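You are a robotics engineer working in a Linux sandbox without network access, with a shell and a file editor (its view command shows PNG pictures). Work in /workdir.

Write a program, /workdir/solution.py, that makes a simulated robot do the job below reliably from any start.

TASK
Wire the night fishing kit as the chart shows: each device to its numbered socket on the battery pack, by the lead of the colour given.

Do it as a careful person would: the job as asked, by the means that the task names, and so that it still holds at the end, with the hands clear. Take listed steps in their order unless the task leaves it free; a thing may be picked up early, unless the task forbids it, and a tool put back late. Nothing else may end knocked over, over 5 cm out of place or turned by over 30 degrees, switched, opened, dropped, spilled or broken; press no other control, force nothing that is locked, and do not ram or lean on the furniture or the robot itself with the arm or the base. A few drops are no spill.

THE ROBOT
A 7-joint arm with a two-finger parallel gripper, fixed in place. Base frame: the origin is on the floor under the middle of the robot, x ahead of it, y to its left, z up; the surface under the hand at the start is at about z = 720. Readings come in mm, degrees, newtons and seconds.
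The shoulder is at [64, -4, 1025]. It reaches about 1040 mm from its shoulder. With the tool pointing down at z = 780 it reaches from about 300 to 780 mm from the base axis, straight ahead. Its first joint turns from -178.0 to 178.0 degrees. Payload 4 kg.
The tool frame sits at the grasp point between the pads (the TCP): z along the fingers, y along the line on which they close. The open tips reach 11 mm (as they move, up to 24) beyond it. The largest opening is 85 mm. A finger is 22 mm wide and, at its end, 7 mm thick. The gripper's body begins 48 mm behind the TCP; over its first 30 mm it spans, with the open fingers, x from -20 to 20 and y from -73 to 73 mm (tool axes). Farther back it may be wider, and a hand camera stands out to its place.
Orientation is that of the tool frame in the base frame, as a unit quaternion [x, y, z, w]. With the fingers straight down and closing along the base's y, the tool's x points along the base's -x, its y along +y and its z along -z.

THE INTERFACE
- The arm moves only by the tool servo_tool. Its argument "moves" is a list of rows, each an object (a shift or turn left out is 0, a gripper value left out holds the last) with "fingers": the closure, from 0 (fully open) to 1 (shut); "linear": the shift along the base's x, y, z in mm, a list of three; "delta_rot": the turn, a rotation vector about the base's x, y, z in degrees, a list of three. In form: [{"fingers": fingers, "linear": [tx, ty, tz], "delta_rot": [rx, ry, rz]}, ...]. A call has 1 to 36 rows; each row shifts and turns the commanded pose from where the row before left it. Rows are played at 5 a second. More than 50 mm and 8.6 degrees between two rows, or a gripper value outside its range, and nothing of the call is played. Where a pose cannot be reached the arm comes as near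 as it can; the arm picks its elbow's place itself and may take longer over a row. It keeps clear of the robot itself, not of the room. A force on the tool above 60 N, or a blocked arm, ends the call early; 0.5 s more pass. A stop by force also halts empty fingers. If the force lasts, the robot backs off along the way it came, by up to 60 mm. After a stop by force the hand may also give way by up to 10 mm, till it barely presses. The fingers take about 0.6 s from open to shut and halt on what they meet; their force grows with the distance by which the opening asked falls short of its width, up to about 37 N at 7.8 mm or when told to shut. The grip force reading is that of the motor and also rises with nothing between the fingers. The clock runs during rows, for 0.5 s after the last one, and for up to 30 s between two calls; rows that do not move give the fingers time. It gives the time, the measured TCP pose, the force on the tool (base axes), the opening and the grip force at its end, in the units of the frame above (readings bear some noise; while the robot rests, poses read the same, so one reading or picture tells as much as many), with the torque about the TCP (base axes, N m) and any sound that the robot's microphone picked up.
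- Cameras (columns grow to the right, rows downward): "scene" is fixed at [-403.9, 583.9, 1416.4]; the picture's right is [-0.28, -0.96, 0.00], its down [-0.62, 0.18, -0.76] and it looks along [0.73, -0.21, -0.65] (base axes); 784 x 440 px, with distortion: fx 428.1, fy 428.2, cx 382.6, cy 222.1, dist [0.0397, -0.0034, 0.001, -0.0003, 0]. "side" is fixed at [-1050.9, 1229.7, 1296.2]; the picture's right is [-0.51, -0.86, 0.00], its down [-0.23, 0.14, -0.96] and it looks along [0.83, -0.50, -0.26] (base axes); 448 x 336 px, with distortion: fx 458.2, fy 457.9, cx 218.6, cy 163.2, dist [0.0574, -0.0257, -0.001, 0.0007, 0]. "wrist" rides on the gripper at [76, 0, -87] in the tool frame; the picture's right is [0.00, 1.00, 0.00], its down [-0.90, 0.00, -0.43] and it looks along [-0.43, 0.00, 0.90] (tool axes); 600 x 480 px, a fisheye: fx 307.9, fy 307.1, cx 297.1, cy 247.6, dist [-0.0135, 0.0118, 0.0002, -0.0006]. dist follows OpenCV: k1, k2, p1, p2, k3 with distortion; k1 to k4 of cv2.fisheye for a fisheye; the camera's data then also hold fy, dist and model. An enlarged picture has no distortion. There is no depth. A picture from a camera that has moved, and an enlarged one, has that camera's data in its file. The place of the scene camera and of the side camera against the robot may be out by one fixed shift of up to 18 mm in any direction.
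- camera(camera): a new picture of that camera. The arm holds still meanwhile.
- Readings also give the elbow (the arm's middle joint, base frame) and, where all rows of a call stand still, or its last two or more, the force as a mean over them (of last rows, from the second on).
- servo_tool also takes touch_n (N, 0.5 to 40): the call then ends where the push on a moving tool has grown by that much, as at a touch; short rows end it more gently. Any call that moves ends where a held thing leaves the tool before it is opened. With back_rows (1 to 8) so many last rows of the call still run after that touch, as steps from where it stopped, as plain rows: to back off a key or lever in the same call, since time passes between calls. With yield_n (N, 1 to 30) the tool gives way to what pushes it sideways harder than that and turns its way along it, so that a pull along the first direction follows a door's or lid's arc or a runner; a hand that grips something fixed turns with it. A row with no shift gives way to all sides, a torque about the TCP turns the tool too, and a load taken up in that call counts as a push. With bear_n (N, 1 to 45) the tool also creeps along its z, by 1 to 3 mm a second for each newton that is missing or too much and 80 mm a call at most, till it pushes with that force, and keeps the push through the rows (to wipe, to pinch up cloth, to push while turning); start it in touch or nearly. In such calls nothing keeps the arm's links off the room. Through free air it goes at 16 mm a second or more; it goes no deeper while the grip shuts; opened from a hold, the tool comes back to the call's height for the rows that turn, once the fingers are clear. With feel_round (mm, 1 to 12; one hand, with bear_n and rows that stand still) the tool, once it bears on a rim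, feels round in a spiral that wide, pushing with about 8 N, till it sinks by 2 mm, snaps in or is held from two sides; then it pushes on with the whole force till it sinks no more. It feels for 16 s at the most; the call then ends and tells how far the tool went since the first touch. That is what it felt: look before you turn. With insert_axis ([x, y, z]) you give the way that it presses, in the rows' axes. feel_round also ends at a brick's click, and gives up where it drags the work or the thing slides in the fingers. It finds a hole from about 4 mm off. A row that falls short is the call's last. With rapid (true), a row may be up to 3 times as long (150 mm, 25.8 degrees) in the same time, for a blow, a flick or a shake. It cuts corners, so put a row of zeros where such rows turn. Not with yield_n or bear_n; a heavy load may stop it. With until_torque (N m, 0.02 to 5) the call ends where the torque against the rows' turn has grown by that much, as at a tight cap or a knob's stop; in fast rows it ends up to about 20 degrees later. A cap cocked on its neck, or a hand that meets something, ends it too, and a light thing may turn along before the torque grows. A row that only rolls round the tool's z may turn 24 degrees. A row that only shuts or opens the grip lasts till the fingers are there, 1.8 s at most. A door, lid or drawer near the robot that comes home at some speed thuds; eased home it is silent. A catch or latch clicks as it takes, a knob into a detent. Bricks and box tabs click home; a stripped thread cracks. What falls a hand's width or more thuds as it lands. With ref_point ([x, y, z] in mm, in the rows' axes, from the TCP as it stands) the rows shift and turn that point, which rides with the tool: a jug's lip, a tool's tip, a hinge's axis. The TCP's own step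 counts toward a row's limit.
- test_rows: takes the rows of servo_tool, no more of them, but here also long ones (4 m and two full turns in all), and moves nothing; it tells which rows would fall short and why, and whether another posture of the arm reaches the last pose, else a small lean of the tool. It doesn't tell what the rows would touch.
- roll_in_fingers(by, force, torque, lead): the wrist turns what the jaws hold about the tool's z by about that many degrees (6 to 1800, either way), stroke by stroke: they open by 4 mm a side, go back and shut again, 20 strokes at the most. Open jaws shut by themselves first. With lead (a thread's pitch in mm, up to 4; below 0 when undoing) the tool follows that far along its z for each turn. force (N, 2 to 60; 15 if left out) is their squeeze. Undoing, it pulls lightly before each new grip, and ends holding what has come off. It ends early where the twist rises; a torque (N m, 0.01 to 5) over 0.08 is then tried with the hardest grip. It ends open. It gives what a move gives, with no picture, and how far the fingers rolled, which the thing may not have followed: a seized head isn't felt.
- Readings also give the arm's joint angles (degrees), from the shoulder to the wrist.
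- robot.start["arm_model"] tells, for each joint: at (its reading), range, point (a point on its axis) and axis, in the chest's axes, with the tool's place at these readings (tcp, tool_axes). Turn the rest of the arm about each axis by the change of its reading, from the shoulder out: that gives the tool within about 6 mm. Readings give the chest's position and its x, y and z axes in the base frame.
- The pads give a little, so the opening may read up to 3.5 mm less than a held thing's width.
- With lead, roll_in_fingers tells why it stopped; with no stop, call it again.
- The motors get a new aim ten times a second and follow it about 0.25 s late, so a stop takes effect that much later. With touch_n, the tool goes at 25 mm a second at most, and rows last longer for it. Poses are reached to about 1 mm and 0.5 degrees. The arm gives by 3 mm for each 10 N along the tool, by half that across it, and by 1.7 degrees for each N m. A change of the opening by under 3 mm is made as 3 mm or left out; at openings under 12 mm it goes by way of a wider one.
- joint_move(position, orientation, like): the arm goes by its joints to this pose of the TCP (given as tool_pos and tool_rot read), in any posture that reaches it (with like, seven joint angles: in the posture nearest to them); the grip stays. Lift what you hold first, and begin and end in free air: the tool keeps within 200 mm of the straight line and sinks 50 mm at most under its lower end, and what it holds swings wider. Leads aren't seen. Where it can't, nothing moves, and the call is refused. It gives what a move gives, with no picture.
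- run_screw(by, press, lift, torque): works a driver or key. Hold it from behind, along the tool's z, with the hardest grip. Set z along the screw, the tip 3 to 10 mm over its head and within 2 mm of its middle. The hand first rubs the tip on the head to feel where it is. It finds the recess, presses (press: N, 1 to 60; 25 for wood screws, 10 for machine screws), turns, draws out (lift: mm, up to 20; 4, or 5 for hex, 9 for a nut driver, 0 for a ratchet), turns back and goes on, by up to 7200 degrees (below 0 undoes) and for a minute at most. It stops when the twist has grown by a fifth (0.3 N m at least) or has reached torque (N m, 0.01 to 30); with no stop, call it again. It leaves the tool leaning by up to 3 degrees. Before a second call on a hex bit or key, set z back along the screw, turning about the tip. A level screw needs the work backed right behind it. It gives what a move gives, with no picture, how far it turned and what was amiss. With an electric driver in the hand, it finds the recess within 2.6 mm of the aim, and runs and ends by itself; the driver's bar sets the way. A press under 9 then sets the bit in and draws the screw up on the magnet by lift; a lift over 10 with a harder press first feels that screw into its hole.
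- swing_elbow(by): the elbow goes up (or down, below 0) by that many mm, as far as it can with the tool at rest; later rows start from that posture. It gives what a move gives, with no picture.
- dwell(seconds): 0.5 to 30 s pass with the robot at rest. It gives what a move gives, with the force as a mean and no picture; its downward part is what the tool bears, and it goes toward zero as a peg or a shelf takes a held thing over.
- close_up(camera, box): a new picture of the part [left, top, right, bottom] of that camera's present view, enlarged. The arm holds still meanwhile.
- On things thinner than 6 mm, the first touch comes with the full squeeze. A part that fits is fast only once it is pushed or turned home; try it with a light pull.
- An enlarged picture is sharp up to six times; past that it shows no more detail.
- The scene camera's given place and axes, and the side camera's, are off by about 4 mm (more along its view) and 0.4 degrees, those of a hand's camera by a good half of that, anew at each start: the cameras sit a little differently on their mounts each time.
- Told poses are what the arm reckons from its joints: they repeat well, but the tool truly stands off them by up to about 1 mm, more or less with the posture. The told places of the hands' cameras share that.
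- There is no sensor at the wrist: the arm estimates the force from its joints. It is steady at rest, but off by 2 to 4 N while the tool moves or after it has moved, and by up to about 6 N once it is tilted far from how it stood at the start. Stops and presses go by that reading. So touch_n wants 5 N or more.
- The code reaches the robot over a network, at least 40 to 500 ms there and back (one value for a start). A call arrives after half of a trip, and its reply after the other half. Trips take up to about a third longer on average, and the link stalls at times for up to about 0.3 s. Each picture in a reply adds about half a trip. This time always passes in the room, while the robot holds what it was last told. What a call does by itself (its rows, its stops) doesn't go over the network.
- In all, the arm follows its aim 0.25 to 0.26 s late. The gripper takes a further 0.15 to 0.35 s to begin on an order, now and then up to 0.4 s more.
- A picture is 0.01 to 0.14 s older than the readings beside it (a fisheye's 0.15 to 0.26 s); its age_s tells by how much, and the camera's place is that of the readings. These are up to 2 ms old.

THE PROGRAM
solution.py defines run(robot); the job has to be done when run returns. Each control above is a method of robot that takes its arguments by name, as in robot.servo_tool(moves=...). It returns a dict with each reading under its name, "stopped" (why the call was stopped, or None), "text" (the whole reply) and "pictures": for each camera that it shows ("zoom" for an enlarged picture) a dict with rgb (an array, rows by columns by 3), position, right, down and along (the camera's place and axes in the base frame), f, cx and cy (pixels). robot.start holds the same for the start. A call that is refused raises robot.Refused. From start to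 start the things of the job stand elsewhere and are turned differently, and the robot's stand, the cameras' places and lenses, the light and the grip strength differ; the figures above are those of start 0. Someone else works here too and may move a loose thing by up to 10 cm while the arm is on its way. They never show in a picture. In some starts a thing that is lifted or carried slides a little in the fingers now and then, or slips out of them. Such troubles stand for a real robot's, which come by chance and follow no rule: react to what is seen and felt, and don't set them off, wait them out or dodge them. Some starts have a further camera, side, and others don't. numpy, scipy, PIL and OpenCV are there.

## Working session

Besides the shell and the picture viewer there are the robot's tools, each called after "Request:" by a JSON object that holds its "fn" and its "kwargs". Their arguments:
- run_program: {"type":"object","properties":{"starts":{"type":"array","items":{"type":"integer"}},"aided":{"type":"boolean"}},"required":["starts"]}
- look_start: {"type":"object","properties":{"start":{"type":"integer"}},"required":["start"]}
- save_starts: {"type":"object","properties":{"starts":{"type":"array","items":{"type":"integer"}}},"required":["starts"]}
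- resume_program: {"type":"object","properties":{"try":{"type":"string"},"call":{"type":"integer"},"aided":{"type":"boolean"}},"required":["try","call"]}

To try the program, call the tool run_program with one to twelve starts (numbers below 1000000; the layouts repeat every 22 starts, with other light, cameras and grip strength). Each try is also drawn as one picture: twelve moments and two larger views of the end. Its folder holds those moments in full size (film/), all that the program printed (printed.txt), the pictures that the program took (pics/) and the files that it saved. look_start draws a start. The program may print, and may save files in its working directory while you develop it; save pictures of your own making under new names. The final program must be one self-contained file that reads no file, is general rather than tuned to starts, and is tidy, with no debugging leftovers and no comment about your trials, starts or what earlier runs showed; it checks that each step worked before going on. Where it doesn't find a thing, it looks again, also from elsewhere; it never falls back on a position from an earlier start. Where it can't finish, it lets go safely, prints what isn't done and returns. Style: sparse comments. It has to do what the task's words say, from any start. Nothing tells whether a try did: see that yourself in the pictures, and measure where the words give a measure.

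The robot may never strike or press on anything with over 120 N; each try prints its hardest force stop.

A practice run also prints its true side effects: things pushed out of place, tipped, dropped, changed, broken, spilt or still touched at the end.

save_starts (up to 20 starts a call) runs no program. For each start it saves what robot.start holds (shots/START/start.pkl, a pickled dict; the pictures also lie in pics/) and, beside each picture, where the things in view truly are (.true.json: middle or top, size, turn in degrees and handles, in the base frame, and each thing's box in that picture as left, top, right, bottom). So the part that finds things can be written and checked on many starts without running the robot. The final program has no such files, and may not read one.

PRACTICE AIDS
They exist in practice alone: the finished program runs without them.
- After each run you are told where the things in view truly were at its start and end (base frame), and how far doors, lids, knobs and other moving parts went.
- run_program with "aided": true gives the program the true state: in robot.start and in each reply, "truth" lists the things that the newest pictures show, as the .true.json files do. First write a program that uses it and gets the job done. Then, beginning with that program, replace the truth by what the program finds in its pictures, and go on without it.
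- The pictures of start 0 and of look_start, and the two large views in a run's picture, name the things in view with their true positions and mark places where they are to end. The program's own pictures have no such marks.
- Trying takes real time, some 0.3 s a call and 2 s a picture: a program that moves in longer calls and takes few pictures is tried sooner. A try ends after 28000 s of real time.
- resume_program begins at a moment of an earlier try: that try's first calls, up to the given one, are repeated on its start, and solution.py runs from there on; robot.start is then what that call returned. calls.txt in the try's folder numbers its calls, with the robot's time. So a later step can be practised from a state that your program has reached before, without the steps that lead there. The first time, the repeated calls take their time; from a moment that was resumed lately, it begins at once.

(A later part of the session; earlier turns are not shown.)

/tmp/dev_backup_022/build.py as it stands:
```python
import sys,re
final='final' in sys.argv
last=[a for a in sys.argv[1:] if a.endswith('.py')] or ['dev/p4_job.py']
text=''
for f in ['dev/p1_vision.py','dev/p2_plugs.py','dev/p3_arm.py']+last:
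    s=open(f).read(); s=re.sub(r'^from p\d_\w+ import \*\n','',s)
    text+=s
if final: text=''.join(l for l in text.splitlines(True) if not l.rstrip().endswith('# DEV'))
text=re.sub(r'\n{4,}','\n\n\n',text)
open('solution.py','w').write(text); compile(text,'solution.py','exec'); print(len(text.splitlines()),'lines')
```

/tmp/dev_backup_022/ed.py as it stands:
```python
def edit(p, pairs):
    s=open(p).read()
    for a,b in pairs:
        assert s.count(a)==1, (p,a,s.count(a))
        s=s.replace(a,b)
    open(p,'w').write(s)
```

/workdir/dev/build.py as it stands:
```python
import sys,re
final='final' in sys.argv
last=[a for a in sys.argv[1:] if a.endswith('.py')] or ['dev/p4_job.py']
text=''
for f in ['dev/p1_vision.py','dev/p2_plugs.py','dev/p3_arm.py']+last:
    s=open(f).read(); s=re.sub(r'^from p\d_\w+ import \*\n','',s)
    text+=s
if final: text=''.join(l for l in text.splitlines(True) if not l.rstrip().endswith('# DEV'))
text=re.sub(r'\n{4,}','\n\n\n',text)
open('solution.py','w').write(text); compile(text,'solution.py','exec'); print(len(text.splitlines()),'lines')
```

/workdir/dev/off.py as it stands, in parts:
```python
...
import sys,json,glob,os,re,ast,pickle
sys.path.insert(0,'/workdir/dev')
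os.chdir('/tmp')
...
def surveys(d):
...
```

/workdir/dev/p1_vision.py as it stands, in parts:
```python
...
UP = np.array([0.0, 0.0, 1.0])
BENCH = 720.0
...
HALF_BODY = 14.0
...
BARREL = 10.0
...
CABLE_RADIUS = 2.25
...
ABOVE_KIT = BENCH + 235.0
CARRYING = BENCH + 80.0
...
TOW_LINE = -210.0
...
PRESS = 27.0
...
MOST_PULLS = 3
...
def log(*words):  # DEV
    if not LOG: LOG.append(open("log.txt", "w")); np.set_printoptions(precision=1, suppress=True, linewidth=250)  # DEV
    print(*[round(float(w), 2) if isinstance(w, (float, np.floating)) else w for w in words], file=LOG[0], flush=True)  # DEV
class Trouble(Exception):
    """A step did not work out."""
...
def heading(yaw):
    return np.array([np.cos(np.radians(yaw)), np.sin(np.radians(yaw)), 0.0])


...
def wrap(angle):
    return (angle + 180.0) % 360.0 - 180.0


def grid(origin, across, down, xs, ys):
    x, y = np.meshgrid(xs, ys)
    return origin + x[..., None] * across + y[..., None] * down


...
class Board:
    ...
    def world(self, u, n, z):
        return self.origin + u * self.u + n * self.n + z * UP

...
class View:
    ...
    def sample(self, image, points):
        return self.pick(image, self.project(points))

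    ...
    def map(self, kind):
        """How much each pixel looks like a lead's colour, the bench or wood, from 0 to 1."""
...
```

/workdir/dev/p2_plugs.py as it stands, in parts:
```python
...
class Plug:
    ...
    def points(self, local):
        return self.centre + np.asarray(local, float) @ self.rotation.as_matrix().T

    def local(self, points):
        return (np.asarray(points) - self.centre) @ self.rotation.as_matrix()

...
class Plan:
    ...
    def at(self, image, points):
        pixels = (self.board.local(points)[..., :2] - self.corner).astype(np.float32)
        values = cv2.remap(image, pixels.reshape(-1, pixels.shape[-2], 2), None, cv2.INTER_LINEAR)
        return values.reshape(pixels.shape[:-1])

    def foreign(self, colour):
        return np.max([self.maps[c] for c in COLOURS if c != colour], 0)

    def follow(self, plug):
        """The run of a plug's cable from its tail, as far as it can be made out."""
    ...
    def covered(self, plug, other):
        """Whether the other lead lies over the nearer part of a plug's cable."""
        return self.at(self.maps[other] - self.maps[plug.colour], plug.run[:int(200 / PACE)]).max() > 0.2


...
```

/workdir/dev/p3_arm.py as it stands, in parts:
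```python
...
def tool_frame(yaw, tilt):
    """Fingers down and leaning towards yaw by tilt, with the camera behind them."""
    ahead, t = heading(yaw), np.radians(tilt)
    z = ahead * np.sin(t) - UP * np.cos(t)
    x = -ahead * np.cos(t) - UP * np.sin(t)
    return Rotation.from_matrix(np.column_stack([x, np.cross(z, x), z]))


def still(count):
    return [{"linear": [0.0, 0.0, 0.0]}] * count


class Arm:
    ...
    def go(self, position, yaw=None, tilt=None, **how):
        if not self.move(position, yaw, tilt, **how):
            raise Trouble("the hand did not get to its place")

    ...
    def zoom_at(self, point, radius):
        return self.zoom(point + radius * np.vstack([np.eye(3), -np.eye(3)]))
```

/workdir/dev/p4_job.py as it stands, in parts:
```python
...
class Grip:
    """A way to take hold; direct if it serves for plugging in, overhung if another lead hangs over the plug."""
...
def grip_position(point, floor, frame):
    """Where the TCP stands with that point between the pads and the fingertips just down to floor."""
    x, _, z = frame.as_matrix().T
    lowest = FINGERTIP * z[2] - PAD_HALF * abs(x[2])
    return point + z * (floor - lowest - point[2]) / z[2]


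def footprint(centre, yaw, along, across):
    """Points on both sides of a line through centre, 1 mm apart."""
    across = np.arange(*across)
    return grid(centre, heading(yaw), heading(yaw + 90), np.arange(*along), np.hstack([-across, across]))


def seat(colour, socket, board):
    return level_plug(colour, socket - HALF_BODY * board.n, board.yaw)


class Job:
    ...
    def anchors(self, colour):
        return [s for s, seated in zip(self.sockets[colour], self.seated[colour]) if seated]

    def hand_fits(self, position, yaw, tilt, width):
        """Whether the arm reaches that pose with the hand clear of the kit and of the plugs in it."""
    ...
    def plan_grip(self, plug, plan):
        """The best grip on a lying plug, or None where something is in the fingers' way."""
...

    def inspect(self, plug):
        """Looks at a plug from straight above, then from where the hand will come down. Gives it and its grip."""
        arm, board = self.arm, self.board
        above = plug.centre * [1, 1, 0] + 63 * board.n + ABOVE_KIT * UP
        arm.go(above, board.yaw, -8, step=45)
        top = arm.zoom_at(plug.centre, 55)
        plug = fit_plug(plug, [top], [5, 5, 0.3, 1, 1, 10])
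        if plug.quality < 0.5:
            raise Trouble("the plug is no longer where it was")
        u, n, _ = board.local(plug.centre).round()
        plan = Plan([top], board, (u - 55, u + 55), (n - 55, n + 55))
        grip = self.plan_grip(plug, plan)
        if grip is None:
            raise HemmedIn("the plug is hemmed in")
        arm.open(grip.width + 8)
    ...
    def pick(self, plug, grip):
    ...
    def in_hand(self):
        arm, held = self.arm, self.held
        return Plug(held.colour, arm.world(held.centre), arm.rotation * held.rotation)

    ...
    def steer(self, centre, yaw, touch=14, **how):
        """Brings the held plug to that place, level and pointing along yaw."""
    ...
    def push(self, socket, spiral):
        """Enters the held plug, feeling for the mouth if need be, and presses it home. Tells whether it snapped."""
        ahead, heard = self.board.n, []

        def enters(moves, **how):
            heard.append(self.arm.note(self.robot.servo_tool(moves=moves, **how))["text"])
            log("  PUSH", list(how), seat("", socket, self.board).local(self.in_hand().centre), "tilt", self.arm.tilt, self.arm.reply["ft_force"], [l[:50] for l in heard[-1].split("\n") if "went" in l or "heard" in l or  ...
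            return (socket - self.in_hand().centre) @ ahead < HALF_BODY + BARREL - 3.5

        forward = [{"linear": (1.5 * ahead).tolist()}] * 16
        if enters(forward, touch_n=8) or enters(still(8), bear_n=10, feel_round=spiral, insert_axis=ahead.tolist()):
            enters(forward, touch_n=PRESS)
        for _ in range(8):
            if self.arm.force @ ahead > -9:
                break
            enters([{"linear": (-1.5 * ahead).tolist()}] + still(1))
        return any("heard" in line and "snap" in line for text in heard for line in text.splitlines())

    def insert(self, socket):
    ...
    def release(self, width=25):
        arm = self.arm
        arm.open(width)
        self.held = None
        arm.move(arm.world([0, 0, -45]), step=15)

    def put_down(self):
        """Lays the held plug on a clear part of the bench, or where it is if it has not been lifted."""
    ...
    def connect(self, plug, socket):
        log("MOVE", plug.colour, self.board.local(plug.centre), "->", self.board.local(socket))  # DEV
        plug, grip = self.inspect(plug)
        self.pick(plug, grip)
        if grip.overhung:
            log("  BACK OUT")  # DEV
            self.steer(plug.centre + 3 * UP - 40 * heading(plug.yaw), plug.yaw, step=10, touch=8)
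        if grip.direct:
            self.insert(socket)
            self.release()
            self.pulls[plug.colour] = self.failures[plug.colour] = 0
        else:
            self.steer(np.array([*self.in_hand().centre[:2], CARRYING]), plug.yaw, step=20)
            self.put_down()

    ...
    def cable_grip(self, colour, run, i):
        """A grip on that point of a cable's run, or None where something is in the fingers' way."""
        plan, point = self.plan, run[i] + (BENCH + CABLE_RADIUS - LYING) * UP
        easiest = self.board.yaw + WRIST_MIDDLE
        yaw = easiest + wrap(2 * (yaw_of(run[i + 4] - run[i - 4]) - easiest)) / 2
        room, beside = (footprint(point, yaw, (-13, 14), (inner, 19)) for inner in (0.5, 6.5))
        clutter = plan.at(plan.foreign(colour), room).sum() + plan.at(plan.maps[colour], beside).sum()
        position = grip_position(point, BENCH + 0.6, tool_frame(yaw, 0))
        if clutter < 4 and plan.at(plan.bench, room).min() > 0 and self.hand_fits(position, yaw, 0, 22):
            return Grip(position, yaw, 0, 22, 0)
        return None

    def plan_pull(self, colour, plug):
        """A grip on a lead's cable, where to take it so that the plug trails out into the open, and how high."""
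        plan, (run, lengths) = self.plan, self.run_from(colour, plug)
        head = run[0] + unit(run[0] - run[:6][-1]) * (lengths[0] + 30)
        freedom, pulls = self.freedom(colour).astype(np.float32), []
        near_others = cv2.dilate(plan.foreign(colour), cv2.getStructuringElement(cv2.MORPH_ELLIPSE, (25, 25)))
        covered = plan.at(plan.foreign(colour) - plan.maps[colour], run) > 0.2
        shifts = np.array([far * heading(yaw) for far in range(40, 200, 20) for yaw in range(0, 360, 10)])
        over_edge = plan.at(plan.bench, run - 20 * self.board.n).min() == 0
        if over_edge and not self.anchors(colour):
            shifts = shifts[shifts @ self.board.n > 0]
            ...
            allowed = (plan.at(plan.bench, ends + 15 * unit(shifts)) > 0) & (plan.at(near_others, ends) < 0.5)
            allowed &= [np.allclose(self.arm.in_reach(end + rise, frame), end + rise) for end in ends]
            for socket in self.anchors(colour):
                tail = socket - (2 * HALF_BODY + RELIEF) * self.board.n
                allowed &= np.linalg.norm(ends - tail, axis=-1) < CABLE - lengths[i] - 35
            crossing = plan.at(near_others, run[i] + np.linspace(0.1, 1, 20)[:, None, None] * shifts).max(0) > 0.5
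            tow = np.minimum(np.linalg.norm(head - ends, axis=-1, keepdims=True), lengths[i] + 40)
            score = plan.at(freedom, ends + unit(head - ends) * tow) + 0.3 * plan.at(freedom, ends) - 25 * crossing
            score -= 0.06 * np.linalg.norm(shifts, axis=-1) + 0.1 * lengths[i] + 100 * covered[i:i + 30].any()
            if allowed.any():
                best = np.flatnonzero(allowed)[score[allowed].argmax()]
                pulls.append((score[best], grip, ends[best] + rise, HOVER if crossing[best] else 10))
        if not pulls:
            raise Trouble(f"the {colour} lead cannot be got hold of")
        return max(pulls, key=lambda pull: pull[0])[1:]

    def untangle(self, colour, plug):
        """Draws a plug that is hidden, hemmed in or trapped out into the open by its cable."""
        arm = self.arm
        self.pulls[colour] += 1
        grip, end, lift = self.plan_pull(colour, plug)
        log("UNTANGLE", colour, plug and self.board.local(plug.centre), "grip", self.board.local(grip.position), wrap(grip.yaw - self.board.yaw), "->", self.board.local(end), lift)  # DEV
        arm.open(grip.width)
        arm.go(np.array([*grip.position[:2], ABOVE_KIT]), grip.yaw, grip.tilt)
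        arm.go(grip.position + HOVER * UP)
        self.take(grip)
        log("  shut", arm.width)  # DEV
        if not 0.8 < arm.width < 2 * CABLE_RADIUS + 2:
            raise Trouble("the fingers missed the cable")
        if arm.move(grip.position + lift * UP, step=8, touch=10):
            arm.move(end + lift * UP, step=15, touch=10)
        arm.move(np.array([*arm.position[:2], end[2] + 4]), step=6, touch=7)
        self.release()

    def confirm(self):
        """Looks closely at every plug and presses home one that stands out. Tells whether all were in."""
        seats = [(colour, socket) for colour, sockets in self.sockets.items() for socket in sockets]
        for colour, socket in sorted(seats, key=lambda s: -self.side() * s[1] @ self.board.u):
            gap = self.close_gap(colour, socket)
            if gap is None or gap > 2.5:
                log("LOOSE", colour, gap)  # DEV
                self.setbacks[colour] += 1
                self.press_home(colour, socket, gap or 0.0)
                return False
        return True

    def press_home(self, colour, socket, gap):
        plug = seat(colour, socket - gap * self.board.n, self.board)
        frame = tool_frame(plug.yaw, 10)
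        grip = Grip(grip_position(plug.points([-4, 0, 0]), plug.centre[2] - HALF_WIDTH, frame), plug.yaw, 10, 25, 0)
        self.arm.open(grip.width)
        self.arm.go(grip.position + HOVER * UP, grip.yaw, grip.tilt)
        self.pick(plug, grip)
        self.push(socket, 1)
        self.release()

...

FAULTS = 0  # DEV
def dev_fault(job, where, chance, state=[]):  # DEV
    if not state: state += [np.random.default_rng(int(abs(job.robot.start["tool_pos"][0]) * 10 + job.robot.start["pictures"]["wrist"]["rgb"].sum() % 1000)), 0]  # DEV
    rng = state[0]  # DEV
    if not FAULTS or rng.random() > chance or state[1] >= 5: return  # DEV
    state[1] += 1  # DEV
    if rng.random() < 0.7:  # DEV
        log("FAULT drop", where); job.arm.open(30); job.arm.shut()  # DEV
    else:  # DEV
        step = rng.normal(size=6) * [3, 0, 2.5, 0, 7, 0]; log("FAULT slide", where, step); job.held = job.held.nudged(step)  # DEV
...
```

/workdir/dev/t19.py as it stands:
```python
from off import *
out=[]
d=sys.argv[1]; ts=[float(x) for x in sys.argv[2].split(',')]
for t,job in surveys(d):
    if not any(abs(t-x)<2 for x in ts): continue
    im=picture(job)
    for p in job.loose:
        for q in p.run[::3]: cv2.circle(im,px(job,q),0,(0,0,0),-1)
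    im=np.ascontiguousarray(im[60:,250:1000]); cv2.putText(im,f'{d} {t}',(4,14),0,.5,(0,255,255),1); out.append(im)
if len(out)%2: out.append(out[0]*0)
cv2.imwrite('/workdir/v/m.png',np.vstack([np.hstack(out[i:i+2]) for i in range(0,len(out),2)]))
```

```bash
cd /workdir; grep -E "SURVEY|MOVE|TROUBLE|UNTANGLE|STOPPED|MISSED|BACK|CLOSE|LOOSE|CAUGHT 0.[1-9]" runs/024_start2043/log.txt | cut -c1-190 | head -26; for d in runs/024_start*; do [ $d = runs/024_start2043 ] && continue; echo "== $d"; grep -E "TROUBLE|MISSED|UNTANGLE|LOOSE|READ|STOPPED|refused|CLOSE" $d/log.txt | cut -c1-130; done; cd dev; python3 t19.py 024_start2043 $(grep SURVEY ../runs/024_start2043/log.txt | sed -n 3,10p | awk '{print $3}' | paste -sd,)
```

```text
SURVEY t 54.9 {'g': '--', 'b': '--', 'w': '--', 'r': '--'} ['g(-253,-57,-6,q1.00)', 'g(-111,-73,-4,q0.96)', 'b(-53,-67,26,q1.00)', 'b(-179,-143,26,q1.00)', 'w(24,-132,5,q1.00)', 'w(148,-118,
MOVE blue [-53.4 -66.9 726.5] -> [-19.4   0.  770.9]
SURVEY t 115.7 {'g': '--', 'b': 'X-', 'w': '--', 'r': '--'} ['g(-110,-73,-5,q1.00)', 'g(-253,-57,-6,q1.00)', 'b(-181,-143,25,q1.00)', 'w(148,-118,6,q0.98)', 'w(24,-132,4,q0.97)', 'r(288,-50,
MOVE white [  23.9 -131.9  726.5] -> [ 24.6   0.  770.9]
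SURVEY t 176.9 {'g': '--', 'b': 'X-', 'w': 'X-', 'r': '--'} ['g(-253,-57,-6,q1.00)', 'g(-110,-73,-4,q0.99)', 'b(-181,-143,25,q1.00)', 'w(147,-116,-2,q1.00)', 'r(431,-65,-7,q1.00)', 'r(287,-5
MOVE red [287.4 -50.6 726.5] -> [-165.7    0.   771. ]
SURVEY t 266.8 {'g': '--', 'b': 'X-', 'w': 'X-', 'r': '-X'} ['g(-253,-58,-6,q1.00)', 'g(-111,-73,-4,q0.99)', 'b(-181,-144,25,q1.00)', 'w(147,-114,-30,q0.97)', 'r(129,-207,-80,q0.95)']
MOVE white [ 147.2 -113.8  726.5] -> [277.9   0.  771.4]
SURVEY t 339.4 {'g': '--', 'b': 'X-', 'w': 'XX', 'r': '-X'} ['g(-111,-73,-5,q1.00)', 'g(-253,-58,-6,q1.00)', 'b(-181,-143,25,q1.00)', 'r(122,-205,-88,q0.92)']
MOVE red [ 122.4 -205.   726.5] -> [ 68.7   0.  770.9]
SURVEY t 408.9 {'g': '--', 'b': 'X-', 'w': 'XX', 'r': 'XX'} ['g(-253,-57,-6,q1.00)', 'g(-111,-72,-5,q0.99)', 'b(-181,-143,25,q1.00)']
MOVE blue [-181.  -143.1  726.5] -> [-277.9    0.   771.1]
SURVEY t 478.6 {'g': '--', 'b': 'XX', 'w': 'XX', 'r': 'XX'} ['g(-253,-57,-6,q1.00)', 'g(-110,-73,-5,q1.00)']
UNTANGLE green [-110.4  -72.5  726.5] grip [-117.5 -160.   744.6] -7.97 -> [-273.2 -250.4  744.6] 10
SURVEY t 523.9 {'g': '--', 'b': 'XX', 'w': 'XX', 'r': 'XX'} ['g(-245,-167,-13,q1.00)', 'g(-256,-60,-34,q0.99)']
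MOVE green [-245.4 -166.8  726.5] -> [167.7   0.  771.2]
SURVEY t 607.9 {'g': '-X', 'b': 'XX', 'w': 'XX', 'r': 'XX'} ['g(-169,-128,51,q0.77)']
TROUBLE <run_path>.Trouble: the green lead cannot be got hold of ['untangle', 'plan_pull']
SURVEY t 618.9 {'g': '-X', 'b': 'XX', 'w': 'XX', 'r': 'XX'} ['g(-168,-128,51,q0.75)']
TROUBLE <run_path>.Trouble: the green lead cannot be got hold of ['untangle', 'plan_pull']
SURVEY t 629.9 {'g': '-X', 'b': 'XX', 'w': 'XX', 'r': 'XX'} ['g(-169,-128,51,q0.78)']
TROUBLE <run_path>.Trouble: the green lead cannot be got hold of ['untangle', 'plan_pull']
SURVEY t 641.4 {'g': '-X', 'b': 'XX', 'w': 'XX', 'r': 'XX'} ['g(-169,-128,52,q0.76)']
TROUBLE <run_path>.Trouble: the green lead cannot be got hold of ['untangle', 'plan_pull']
SURVEY t 652.4 {'g': '-X', 'b': 'XX', 'w': 'XX', 'r': 'XX'} ['g(-169,-128,51,q0.77)']
TROUBLE <run_path>.Trouble: the green lead cannot be got hold of ['untangle', 'plan_pull']
== runs/024_start2021
  MISSED
UNTANGLE green [-111.3  -72.8  726.5] grip [-119.  -160.3  744.6] -6.84 -> [-275.  -250.1  744.6] 10
UNTANGLE green [-112.  -111.   726.5] grip [ -22.  -170.1  744.6] 68.74 -> [ 147.1 -231.9  744.6] 10
== runs/024_start2031
== runs/024_start2033
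TROUBLE <run_path>.HemmedIn: the plug is hemmed in ['connect', 'inspect']
UNTANGLE red [ 122.7 -149.2  726.5] grip [   7.3 -159.7  744.6] -67.04 -> [-143.  -214.6  744.6] 10
== runs/024_start2035
UNTANGLE blue [ -77.1 -109.7  726.5] grip [ -95.  -164.7  744.6] -13.5 -> [-203.8 -215.4  744.6] 10
== runs/024_start2040
TROUBLE <run_path>.Trouble: another lead is caught between the fingers ['connect', 'pick', 'check_hold']
TROUBLE <run_path>.HemmedIn: the plug is hemmed in ['connect', 'inspect']
UNTANGLE blue [-140.1  -89.3  726.5] grip [-114.1 -205.6  744.6] 59.88 -> [  43.5 -233.4  744.6] 10
UNTANGLE green [-260.9 -126.7  726.5] grip [-245.8 -161.5  744.6] 23.12 -> [-266.3 -217.9  744.6] 10
== runs/024_start2041
  MISSED
UNTANGLE green [-126.3 -125.4  726.5] grip [ -17.3 -167.2  744.6] 79.09 -> [ 156.6 -213.7  744.6] 10
  MISSED
  MISSED
TROUBLE <run_path>.Trouble: the plug did not go into its socket ['connect', 'insert']
== runs/024_start2065
UNTANGLE green [-110.1  -73.6  726.5] grip [-115.2 -161.4  744.6] -9.56 -> [-271.  -251.5  744.6] 10
UNTANGLE green [-105.7 -113.1  726.5] grip [ -26.2 -170.1  744.6] 62.19 -> [ 143.  -231.5  744.6] 10
```

View /workdir/v/m.png

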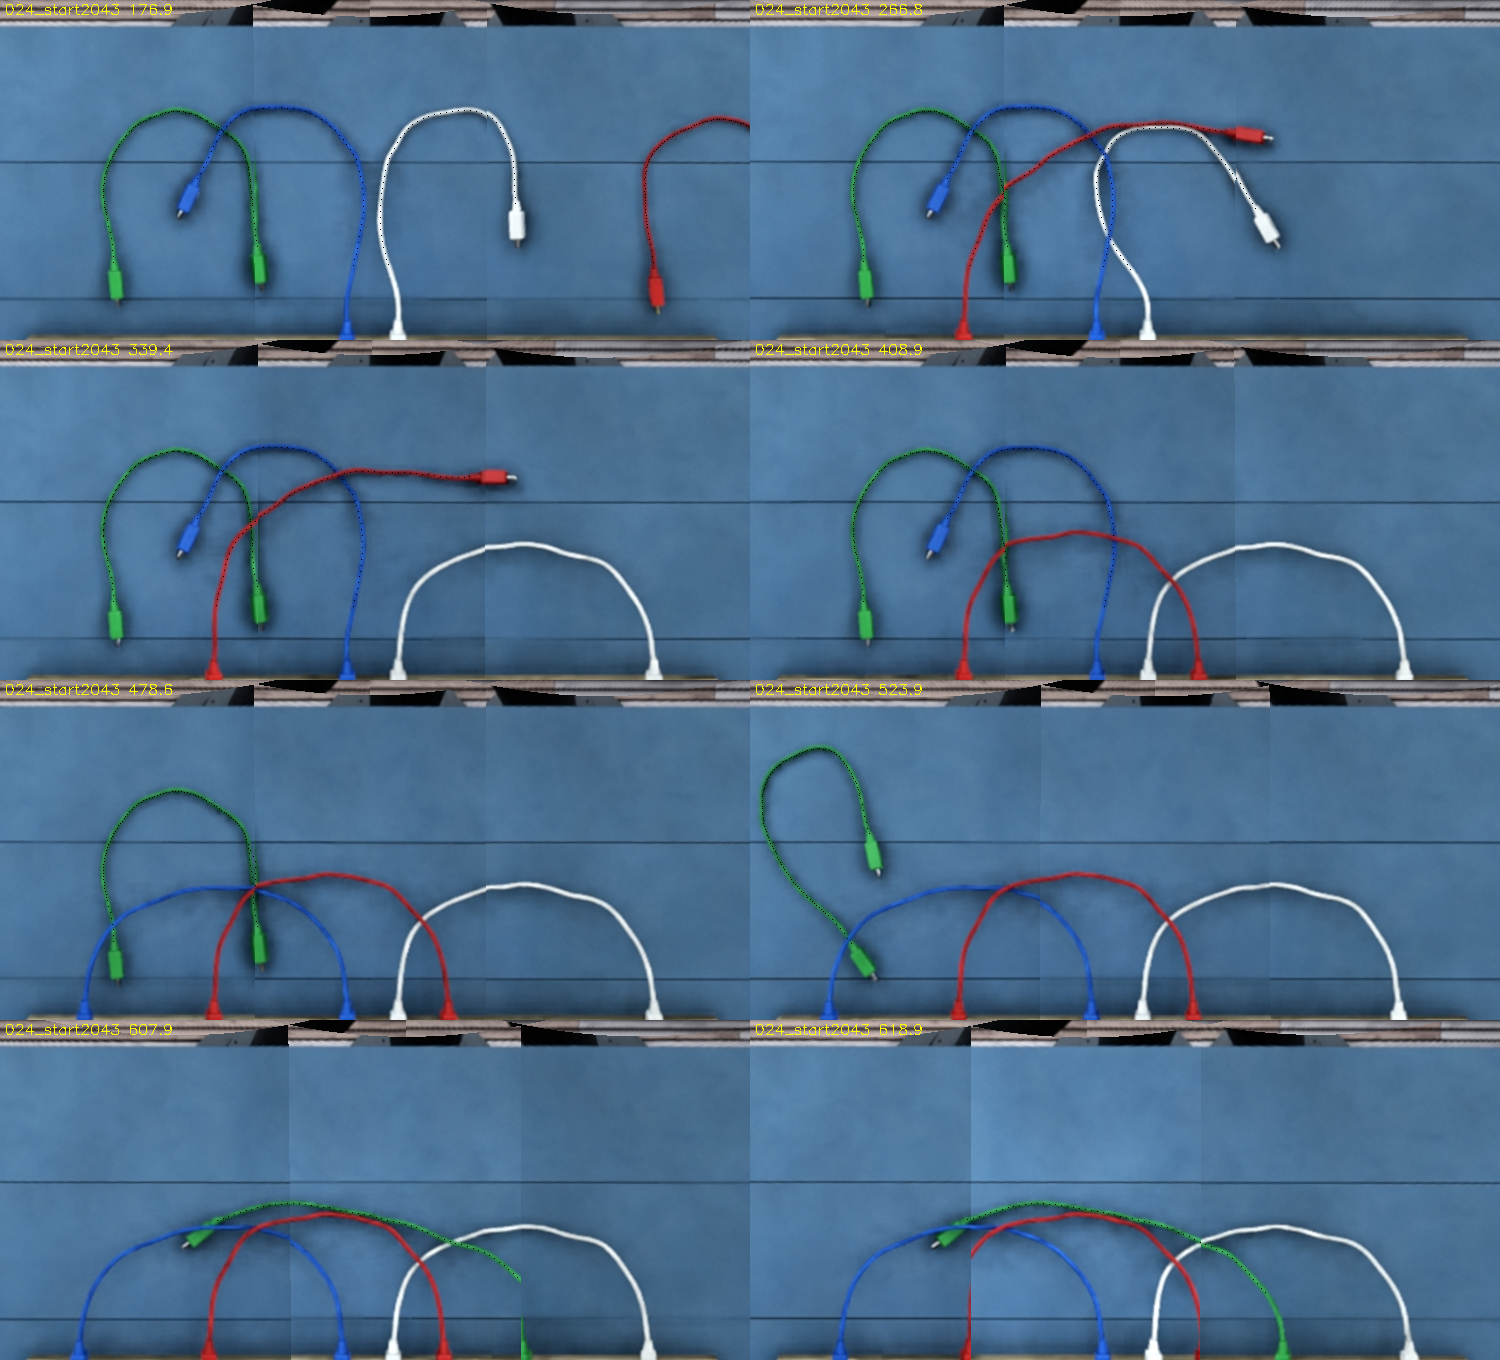

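```bash
cd /workdir; grep -B9 -A4 "MISSED" runs/024_start2041/log.txt | grep -v "pic \|down\|shut" | cut -c1-200 | head -48; grep -B7 -A5 "MISSED" runs/024_start2021/log.txt | grep -v "pic \|down\|shut" | cut -c1-200
```

```text
  hold [0.7 0.  0. ] pitch -0.66 q 0.98
  hold [ 0.2  0.  -0.3] pitch -0.46 q 0.97
  hold [ 0.1  0.  -0.1] pitch -0.13 q 0.97
  PUSH ['touch_n'] [-8.  -0.4 -1.4] tilt 11.0 [-1.8, 1.7, -1.9] ['t: 367.2', 'stopped in row 8: the force on the tool changed by']
  PUSH ['bear_n', 'feel_round', 'insert_axis'] [-2.9  0.2  1.1] tilt 3.04 [-3.4, -1.8, -0.8] ['t: 371.6', 'the tool went since the first touch: [3.4, 4.4, 3.', 'stopped in row 8: it sank and bears aga
  PUSH ['touch_n'] [-3.   0.2  1.5] tilt 2.21 [-3.6, 0.0, 0.5] ['t: 374.3', 'stopped in row 10: the force on the tool changed b']
  MISSED
  hold [ 0.2 -0.  -0.2] pitch -0.32 q 0.96
  PUSH ['touch_n'] [-7.4  0.3 -1.5] tilt 11.63 [-0.6, 0.4, -0.4] ['t: 381.1', 'stopped in row 8: the force on the tool changed by']
  PUSH ['bear_n', 'feel_round', 'insert_axis'] [-2.3  0.  -0.8] tilt 9.75 [-8.2, 0.0, -1.5] ['t: 398.4', 'the tool went since the first touch: [2.9, 1.8, 0.']
--
  hold [ 1.1 -0.   0.1] pitch -0.46 q 0.83
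  hold [ 0.5  0.  -0.3] pitch -0.91 q 1.0
  hold [ 0.2 -0.  -0.3] pitch -0.4 q 1.0
  PUSH ['touch_n'] [-7.4  0.1 -1.6] tilt 11.63 [0.4, 2.9, -4.9] ['t: 642.6', 'stopped in row 8: the force on the tool changed by']
  PUSH ['bear_n', 'feel_round', 'insert_axis'] [-2.8  0.4  0.8] tilt 3.02 [-1.6, 1.0, -0.8] ['t: 653.0', 'the tool went since the first touch: [3.5, 4.7, 3.', 'stopped in row 8: it sank and bears agai
  PUSH ['touch_n'] [-2.8  0.4  1. ] tilt 2.57 [-3.3, -3.2, -0.1] ['t: 655.5', 'stopped in row 10: the force on the tool changed b']
  MISSED
  hold [ 0.   0.  -0.1] pitch -0.13 q 0.99
  PUSH ['touch_n'] [-7.5  0.2 -1.3] tilt 11.91 [-2.1, -0.2, -1.6] ['t: 662.4', 'stopped in row 8: the force on the tool changed by']
  PUSH ['bear_n', 'feel_round', 'insert_axis'] [-2.9  0.3  0.6] tilt 4.16 [-2.2, -0.9, -2.6] ['t: 666.3', 'the tool went since the first touch: [3.4, 4.2, 3.', 'stopped in row 8: it sank and bears aga
  PUSH ['touch_n'] [-2.6  0.3  1. ] tilt 2.75 [-2.7, 0.3, -0.2] ['t: 668.9', 'stopped in row 10: the force on the tool changed b']
  MISSED
TROUBLE <run_path>.Trouble: the plug did not go into its socket ['connect', 'insert']
SURVEY t 699.4 {'g': '-X', 'b': 'XX', 'w': 'XX', 'r': 'XX'} ['g(-40,-198,44,q1.00)']
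MOVE green [ -39.8 -197.7  726.5] -> [-63.6  -0.  771.4]
  seen [ -40.  -197.1  728.2] yaw 43.15 pitch -6.4 q 1.0
  hold [-0.  -0.   0.2] pitch 0.42 q 0.95
  hold [ 0.3 -0.  -0.4] pitch -0.66 q 1.0
  PUSH ['touch_n'] [-8.2 -0.1 -0.5] tilt 10.55 [-1.1, 0.6, -1.4] ['t: 156.6', 'stopped in row 7: the force on the tool changed by']
  PUSH ['bear_n', 'feel_round', 'insert_axis'] [-3.2  0.1  0.9] tilt 5.16 [-0.2, 1.1, -0.3] ['t: 164.4', 'the tool went since the first touch: [4.4, -0.6, 2', 'stopped in row 8: it sank and bears agai
  PUSH ['touch_n'] [-2.8 -0.3  1.4] tilt 4.36 [-1.7, 1.3, 1.9] ['t: 167.4', 'stopped in row 11: the force on the tool changed b']
  MISSED
  hold [ 0.2  0.  -0.3] pitch -0.58 q 1.0
  PUSH ['touch_n'] [-7.3 -0.1 -1. ] tilt 11.25 [-1.2, 0.3, 0.4] ['t: 176.2', 'stopped in row 7: the force on the tool changed by']
  PUSH ['bear_n', 'feel_round', 'insert_axis'] [-3.1 -0.1 -1.1] tilt 10.78 [-1.0, -0.2, -0.6] ['t: 183.7', 'the tool went since the first touch: [2.1, -0.1, 0', 'stopped in row 8: it sank and bears ag
  PUSH ['touch_n'] [ 1.9 -0.  -1.1] tilt 9.98 [-2.8, 1.1, 0.1] ['t: 187.3', 'heard: snap', 'stopped in row 14: the force on the tool changed b']
```

```bash
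cd /workdir; cat > /tmp/e5.py <<'EOF'
import sys; sys.path.insert(0,'/workdir/dev')
from ed import edit
edit('/workdir/dev/p4_job.py',[
('''        if enters(forward, touch_n=8) or enters(still(8), bear_n=10, feel_round=spiral, insert_axis=ahead.tolist()):
            enters(forward, touch_n=PRESS)
''','''        entered = enters(forward, touch_n=8)
        if not entered and enters(still(8), bear_n=10, feel_round=spiral, insert_axis=ahead.tolist()):
            # Feeling round leaves the plug cocked, which would jam it.
            lever = HALF_BODY + BARREL / 2
            entered = True
            self.steer(self.in_hand().points([lever, 0, 0]) - lever * ahead, self.board.yaw, touch=None)
            log("  LEVEL", seat("", socket, self.board).local(self.in_hand().centre), self.arm.tilt, self.arm.force)  # DEV
        if entered:
            enters(forward, touch_n=PRESS)
'''),
('''    def inspect(self, plug):
''','''    def look_down(self, point):
        self.arm.go(point * [1, 1, 0] + 63 * self.board.n + ABOVE_KIT * UP, self.board.yaw, -8, step=45)
        return self.arm.zoom_at(point, 55)

    def inspect(self, plug):
'''),
('''        above = plug.centre * [1, 1, 0] + 63 * board.n + ABOVE_KIT * UP
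        arm.go(above, board.yaw, -8, step=45)
        top = arm.zoom_at(plug.centre, 55)
''','''        top = self.look_down(plug.centre)
'''),
('''        room, beside = (footprint(point, yaw, (-13, 14), (inner, 19)) for inner in (0.5, 6.5))
        clutter = plan.at(plan.foreign(colour), room).sum() + plan.at(plan.maps[colour], beside).sum()
        position = grip_position(point, BENCH + 0.6, tool_frame(yaw, 0))
        if clutter < 4 and plan.at(plan.bench, room).min() > 0 and self.hand_fits(position, yaw, 0, 22):
            return Grip(position, yaw, 0, 22, 0)
        return None
''','''        position, foreign = grip_position(point, BENCH + 0.6, tool_frame(yaw, 0)), plan.foreign(colour)
        for width, along, cost in ((22, 13, 0), (16, 12, 15), (13, 10, 40)):
            room, beside = (footprint(point, yaw, (-along, along + 1), (inner, width / 2 + 8)) for inner in (0.5, 6.5))
            clutter = plan.at(foreign, room).sum() + plan.at(plan.maps[colour], beside).sum()
            if clutter < 4 and plan.at(plan.bench, room).min() > 0 and self.hand_fits(position, yaw, 0, width):
                return Grip(position, yaw, 0, width, cost)
        return None

    def line_up(self, colour, grip):
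        """Centres a grip on its cable from straight above, where a raised one also shows in its true place."""
        point, across = np.array([*grip.position[:2], BENCH + CABLE_RADIUS]), heading(grip.yaw + 90)
        view, offsets = self.look_down(point), np.arange(-20.0, 20.1, 0.5)
        strip = view.sample(view.map(colour), grid(point, across, heading(grip.yaw), offsets, np.arange(-6, 7)))
        score = cv2.blur(strip, (11, 1)).mean(0) - 0.01 * abs(offsets)
        log("  lined up", offsets[score.argmax()], score.max())  # DEV
        if score.max() < 0.25:
            raise Trouble("the cable is no longer where it was")
        grip.position = grip.position + offsets[score.argmax()] * across
'''),
('''            score -= 0.06 * np.linalg.norm(shifts, axis=-1) + 0.1 * lengths[i] + 100 * covered[i:i + 30].any()
''','''            score -= 0.06 * np.linalg.norm(shifts, axis=-1) + 0.1 * lengths[i] + 100 * covered[i:i + 30].any()
            score -= grip.cost
'''),
('''        if not pulls:
            raise Trouble(f"the {colour} lead cannot be got hold of")
        return max(pulls, key=lambda pull: pull[0])[1:]
''','''        return max(pulls, key=lambda pull: pull[0])[1:] if pulls else None
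'''),
('''        """A grip on a lead's cable, where to take it so that the plug trails out into the open, and how high."""
''','''        """A grip on the cable, where to take it so that the plug trails into the open, and how high; or None."""
'''),
('''        grip, end, lift = self.plan_pull(colour, plug)
''','''        pull = self.plan_pull(colour, plug)
        if FAULTS == 2 and self.anchors(colour) and not hasattr(self, "towed"): self.towed = 1; return self.tow_clear(colour)  # DEV
        if self.anchors(colour) and self.pulls[colour] > MOST_PULLS * (1 if pull is None else 2):
            self.tow_clear(colour)
            return
        if pull is None:
            raise Trouble(f"the {colour} lead cannot be got hold of")
        grip, end, lift = pull
'''),
('''wrap(grip.yaw - self.board.yaw), "->", self.board.local(end), lift)  # DEV
''','''wrap(grip.yaw - self.board.yaw), "w", grip.width, "->", self.board.local(end), lift)  # DEV
        self.line_up(colour, grip)
'''),
('''    def confirm(self):
''','''    def tow_clear(self, colour):
        """The last resort: unplugs a lead's seated end again and tows the whole lead clear of the others."""
        board, socket = self.board, self.anchors(colour)[0]
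        u = board.local(socket)[0]
        far_end = self.plan.follow(seat(colour, socket, board))[-1]
        way = np.copysign(1, u - board.local(far_end)[0])
        log("TOW", colour, u, way)  # DEV
        self.take_seated(colour, socket, 0.0)
        if not self.steer(self.in_hand().centre - (BARREL + 10) * board.n, board.yaw, step=4, touch=PRESS + 8):
            raise Trouble("the plug did not come out of its socket")
        self.seated[colour], self.pulls[colour] = [False, False], 0
        for way_u, way_n, turn in ((u, -50, 0), (u + 70 * way, TOW_LINE, -45), (u + 170 * way, TOW_LINE, -45)):
            place = board.world(np.clip(way_u, -400, 400), way_n, CARRYING)
            if not self.steer(place, board.yaw + turn * way, step=15, touch=10):
                break
        self.put_down()

    def confirm(self):
'''),
('''                self.press_home(colour, socket, gap or 0.0)
''','''                self.take_seated(colour, socket, gap or 0.0)
                self.push(socket, 1)
                self.release()
'''),
('''    def press_home(self, colour, socket, gap):
''','''    def take_seated(self, colour, socket, gap):
'''),
('''        self.pick(plug, grip)
        self.push(socket, 1)
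        self.release()
''','''        self.pick(plug, grip)
'''),
])
EOF
python3 /tmp/e5.py; python3 dev/build.py; cd dev; python3 - <<'EOF'
from off import *
for t,job in surveys('024_start2043'):
    if 600<t<660:
      for k in (1,3):
        job.pulls['green']=k
        p=job.plan_pull('green',job.loose[0])
        print(t,k,p and (job.board.local(p[0].position).round(),p[0].width,job.board.local(p[1]).round(),p[2]), job.plan_grip(job.loose[0],job.plan) is not None)
EOF
grep -n " 607\.\| 60[0-9]\." ../runs/024_start2043/calls.txt | head; grep -n "TROUBLE" ../runs/024_start2043/log.txt | wc -l
```

```text
1484 lines
607.9 1 (array([-109., -154.,  745.]), 16, array([  47., -243.,  745.]), 10) False
607.9 3 None False
618.9 1 (array([-118., -151.,  745.]), 13, array([  38., -241.,  745.]), 10) False
618.9 3 (array([ -90., -156.,  745.]), 13, array([  49., -236.,  745.]), 10) False
629.9 1 (array([-109., -153.,  745.]), 16, array([  47., -243.,  745.]), 10) False
629.9 3 (array([  51., -130.,  745.]), 22, array([ 164., -171.,  745.]), 10) False
641.4 1 (array([-118., -151.,  745.]), 13, array([  38., -241.,  745.]), 10) False
641.4 3 (array([ -86., -157.,  745.]), 13, array([  53., -236.,  745.]), 10) False
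652.4 1 (array([-119., -151.,  745.]), 13, array([  38., -241.,  745.]), 10) False
652.4 3 (array([ -91., -156.,  745.]), 13, array([  47., -236.,  745.]), 10) False
275:275 600.6 s servo_tool
276:276 602.6 s servo_tool
277:277 602.8 s camera
278:278 605.2 s servo_tool
279:279 605.4 s camera
280:280 607.9 s servo_tool
281:281 608.1 s camera
20
```

```bash
cd /workdir; sed -i 's/if not FAULTS or rng.random/if FAULTS != 1 or rng.random/; s/^FAULTS = 0/FAULTS = 2/' dev/p4_job.py; python3 dev/build.py; grep -n "^FAULTS" solution.py
```

```text
1484 lines
1450:FAULTS = 2  # DEV
```

Request:
{"fn": "run_program", "kwargs": {"starts": [2043,2041,2010,2017,2033]}}

```text
start 2043: the program ran to its end; ended at 876 s after 415 calls; force stops 0; side effects: none; picture: runs/025_start2043/film.png
truly, at the start (base frame, mm): blue lead middle [371.0, 148.0, 724.0]; blue plug middle [427.0, 263.0, 727.0], turned -63.0 degrees; blue plug middle [503.0, 137.0, 726.0], turned -63.0 degrees; red lead middle [405.0, -265.0, 723.0]; red plug middle [518.0, -204.0, 726.0], turned -96.0 degrees; red plug middle [504.0, -347.0, 726.0], turned -96.0 degrees; green lead middle [398.0, 276.0, 723.0]; green plug middle [512.0, 336.0, 726.0], turned -96.0 degrees; green plug middle [497.0, 193.0, 726.0], turned -96.0 degrees; white lead middle [338.0, -15.0, 723.0]; white plug middle [438.0, 60.0, 726.0], turned -86.0 degrees; white plug middle [451.0, -65.0, 726.0], turned -83.0 degrees
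truly, at the end (base frame, mm): blue lead middle [469.0, 231.0, 746.0]; blue plug middle [556.0, 360.0, 770.0], turned -90.0 degrees; blue plug middle [556.0, 102.0, 770.0], turned -90.0 degrees; red lead middle [464.0, 131.0, 745.0]; red plug middle [556.0, 248.0, 770.0], turned -90.0 degrees; red plug middle [556.0, 14.0, 770.0], turned -90.0 degrees; green lead middle [463.0, 35.0, 745.0]; green plug middle [556.0, 146.0, 770.0], turned -90.0 degrees; green plug middle [556.0, -85.0, 770.0], turned -90.0 degrees; white lead middle [469.0, -68.0, 744.0]; white plug middle [556.0, 58.0, 770.0], turned -90.0 degrees; white plug middle [556.0, -195.0, 770.0], turned -90.0 degrees
All four leads are plugged in as the chart shows.
t 875.5 {'red': 0, 'green': 3, 'blue': 0, 'white': 0}

start 2041: the program ran to its end; ended at 836 s after 410 calls; force stops 0; side effects: none; picture: runs/025_start2041/film.png
truly, at the start (base frame, mm): blue lead middle [314.0, 358.0, 723.0]; blue plug middle [289.0, 484.0, 726.0], turned -23.0 degrees; blue plug middle [422.0, 428.0, 726.0], turned -23.0 degrees; red lead middle [507.0, 155.0, 723.0]; red plug middle [482.0, 282.0, 726.0], turned -23.0 degrees; red plug middle [615.0, 227.0, 726.0], turned -23.0 degrees; green lead middle [99.0, 585.0, 723.0]; green plug middle [189.0, 678.0, 726.0], turned -78.0 degrees; green plug middle [219.0, 537.0, 726.0], turned -78.0 degrees; white lead middle [384.0, 298.0, 724.0]; white plug middle [342.0, 420.0, 726.0], turned -14.0 degrees; white plug middle [481.0, 383.0, 726.0], turned -15.0 degrees
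truly, at the end (base frame, mm): blue lead middle [240.0, 563.0, 748.0]; blue plug middle [209.0, 718.0, 770.0], turned -45.0 degrees; blue plug middle [391.0, 536.0, 770.0], turned -46.0 degrees; red lead middle [306.0, 492.0, 744.0]; red plug middle [288.0, 639.0, 770.0], turned -45.0 degrees; red plug middle [454.0, 474.0, 770.0], turned -45.0 degrees; green lead middle [376.0, 420.0, 747.0]; green plug middle [360.0, 567.0, 770.0], turned -45.0 degrees; green plug middle [524.0, 404.0, 770.0], turned -45.0 degrees; white lead middle [450.0, 353.0, 746.0]; white plug middle [423.0, 505.0, 770.0], turned -45.0 degrees; white plug middle [601.0, 326.0, 770.0], turned -45.0 degrees; scrap tray middle [170.0, 933.0, 732.0], turned -45.0 degrees; rusty gear middle [-142.0, 806.0, 729.0], turned -45.0 degrees; brass gear middle [78.0, 1025.0, 729.0], turned -45.0 degrees
All four leads are plugged in as the chart shows.
t 836.3 {'red': 0, 'green': 1, 'blue': 1, 'white': 0}

start 2010: the program ran to its end; ended at 894 s after 404 calls; force stops 0; side effects: none; picture: runs/025_start2010/film.png
truly, at the start (base frame, mm): blue lead middle [379.0, 137.0, 724.0]; blue plug middle [508.0, 130.0, 726.0], turned -127.0 degrees; blue plug middle [421.0, 15.0, 726.0], turned -127.0 degrees; red lead middle [391.0, -216.0, 723.0]; red plug middle [497.0, -142.0, 726.0], turned -89.0 degrees; red plug middle [499.0, -286.0, 726.0], turned -89.0 degrees; green lead middle [361.0, 340.0, 723.0]; green plug middle [490.0, 340.0, 726.0], turned -124.0 degrees; green plug middle [411.0, 220.0, 726.0], turned -124.0 degrees; white lead middle [338.0, 1.0, 723.0]; white plug middle [432.0, 90.0, 726.0], turned -81.0 degrees; white plug middle [456.0, -52.0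, 726.0], turned -81.0 degrees
truly, at the end (base frame, mm): blue lead middle [471.0, 230.0, 743.0]; blue plug middle [556.0, 360.0, 770.0], turned -90.0 degrees; blue plug middle [556.0, 102.0, 770.0], turned -90.0 degrees; red lead middle [469.0, 134.0, 745.0]; red plug middle [556.0, 248.0, 770.0], turned -90.0 degrees; red plug middle [556.0, 14.0, 770.0], turned -90.0 degrees; green lead middle [464.0, 30.0, 744.0]; green plug middle [556.0, 146.0, 770.0], turned -90.0 degrees; green plug middle [556.0, -85.0, 770.0], turned -90.0 degrees; white lead middle [466.0, -68.0, 748.0]; white plug middle [556.0, 58.0, 770.0], turned -90.0 degrees; white plug middle [556.0, -195.0, 770.0], turned -91.0 degrees
All four leads are plugged in as the chart shows.
t 894.2 {'red': 1, 'green': 0, 'blue': 0, 'white': 1}

start 2017: the program ran to its end; ended at 676 s after 339 calls; force stops 0; side effects: none; picture: runs/025_start2017/film.png
truly, at the start (base frame, mm): blue lead middle [115.0, 453.0, 723.0]; blue plug middle [165.0, 572.0, 726.0], turned -57.0 degrees; blue plug middle [244.0, 451.0, 726.0], turned -57.0 degrees; red lead middle [332.0, 187.0, 723.0]; red plug middle [333.0, 322.0, 727.0], turned -31.0 degrees; red plug middle [458.0, 225.0, 726.0], turned -40.0 degrees; green lead middle [-27.0, 581.0, 723.0]; green plug middle [-4.0, 708.0, 726.0], turned -45.0 degrees; green plug middle [99.0, 607.0, 726.0], turned -45.0 degrees; white lead middle [283.0, 343.0, 723.0]; white plug middle [370.0, 437.0, 726.0], turned -77.0 degrees; white plug middle [404.0, 297.0, 726.0], turned -75.0 degrees
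truly, at the end (base frame, mm): blue lead middle [168.0, 566.0, 746.0]; blue plug middle [138.0, 718.0, 770.0], turned -45.0 degrees; blue plug middle [321.0, 536.0, 770.0], turned -45.0 degrees; red lead middle [234.0, 491.0, 747.0]; red plug middle [217.0, 639.0, 770.0], turned -45.0 degrees; red plug middle [383.0, 474.0, 770.0], turned -45.0 degrees; green lead middle [306.0, 420.0, 745.0]; green plug middle [290.0, 567.0, 770.0], turned -45.0 degrees; green plug middle [453.0, 404.0, 770.0], turned -45.0 degrees; white lead middle [382.0, 350.0, 743.0]; white plug middle [352.0, 504.0, 770.0], turned -42.0 degrees; white plug middle [531.0, 326.0, 770.0], turned -45.0 degrees
All four leads are plugged in as the chart shows.
t 675.9 {'red': 1, 'green': 0, 'blue': 0, 'white': 0}

start 2033: the program ran to its end; ended at 864 s after 414 calls; force stops 0; side effects: none; picture: runs/025_start2033/film.png
truly, at the start (base frame, mm): blue lead middle [393.0, 98.0, 723.0]; blue plug middle [501.0, 170.0, 726.0], turned -90.0 degrees; blue plug middle [501.0, 26.0, 726.0], turned -90.0 degrees; red lead middle [391.0, -327.0, 723.0]; red plug middle [446.0, -210.0, 726.0], turned -59.0 degrees; red plug middle [520.0, -333.0, 726.0], turned -59.0 degrees; green lead middle [347.0, 360.0, 723.0]; green plug middle [470.0, 398.0, 726.0], turned -107.0 degrees; green plug middle [428.0, 260.0, 726.0], turned -107.0 degrees; white lead middle [350.0, 17.0, 724.0]; white plug middle [452.0, 97.0, 726.0], turned -86.0 degrees; white plug middle [461.0, -47.0, 726.0], turned -86.0 degrees; wiring chart middle [852.0, 35.0, 853.0], turned -89.0 degrees
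truly, at the end (base frame, mm): blue lead middle [470.0, 182.0, 744.0]; blue plug middle [556.0, 310.0, 770.0], turned -90.0 degrees; blue plug middle [556.0, 52.0, 770.0], turned -90.0 degrees; red lead middle [464.0, 74.0, 745.0]; red plug middle [556.0, 198.0, 770.0], turned -90.0 degrees; red plug middle [556.0, -36.0, 770.0], turned -90.0 degrees; green lead middle [462.0, -29.0, 744.0]; green plug middle [555.0, 95.0, 770.0], turned -88.0 degrees; green plug middle [555.0, -134.0, 769.0], turned -93.0 degrees; white lead middle [467.0, -111.0, 744.0]; white plug middle [556.0, 8.0, 770.0], turned -90.0 degrees; white plug middle [556.0, -245.0, 770.0], turned -90.0 degrees
All four leads are plugged in as the chart shows.
t 863.9 {'red': 3, 'green': 0, 'blue': 0, 'white': 0}
```

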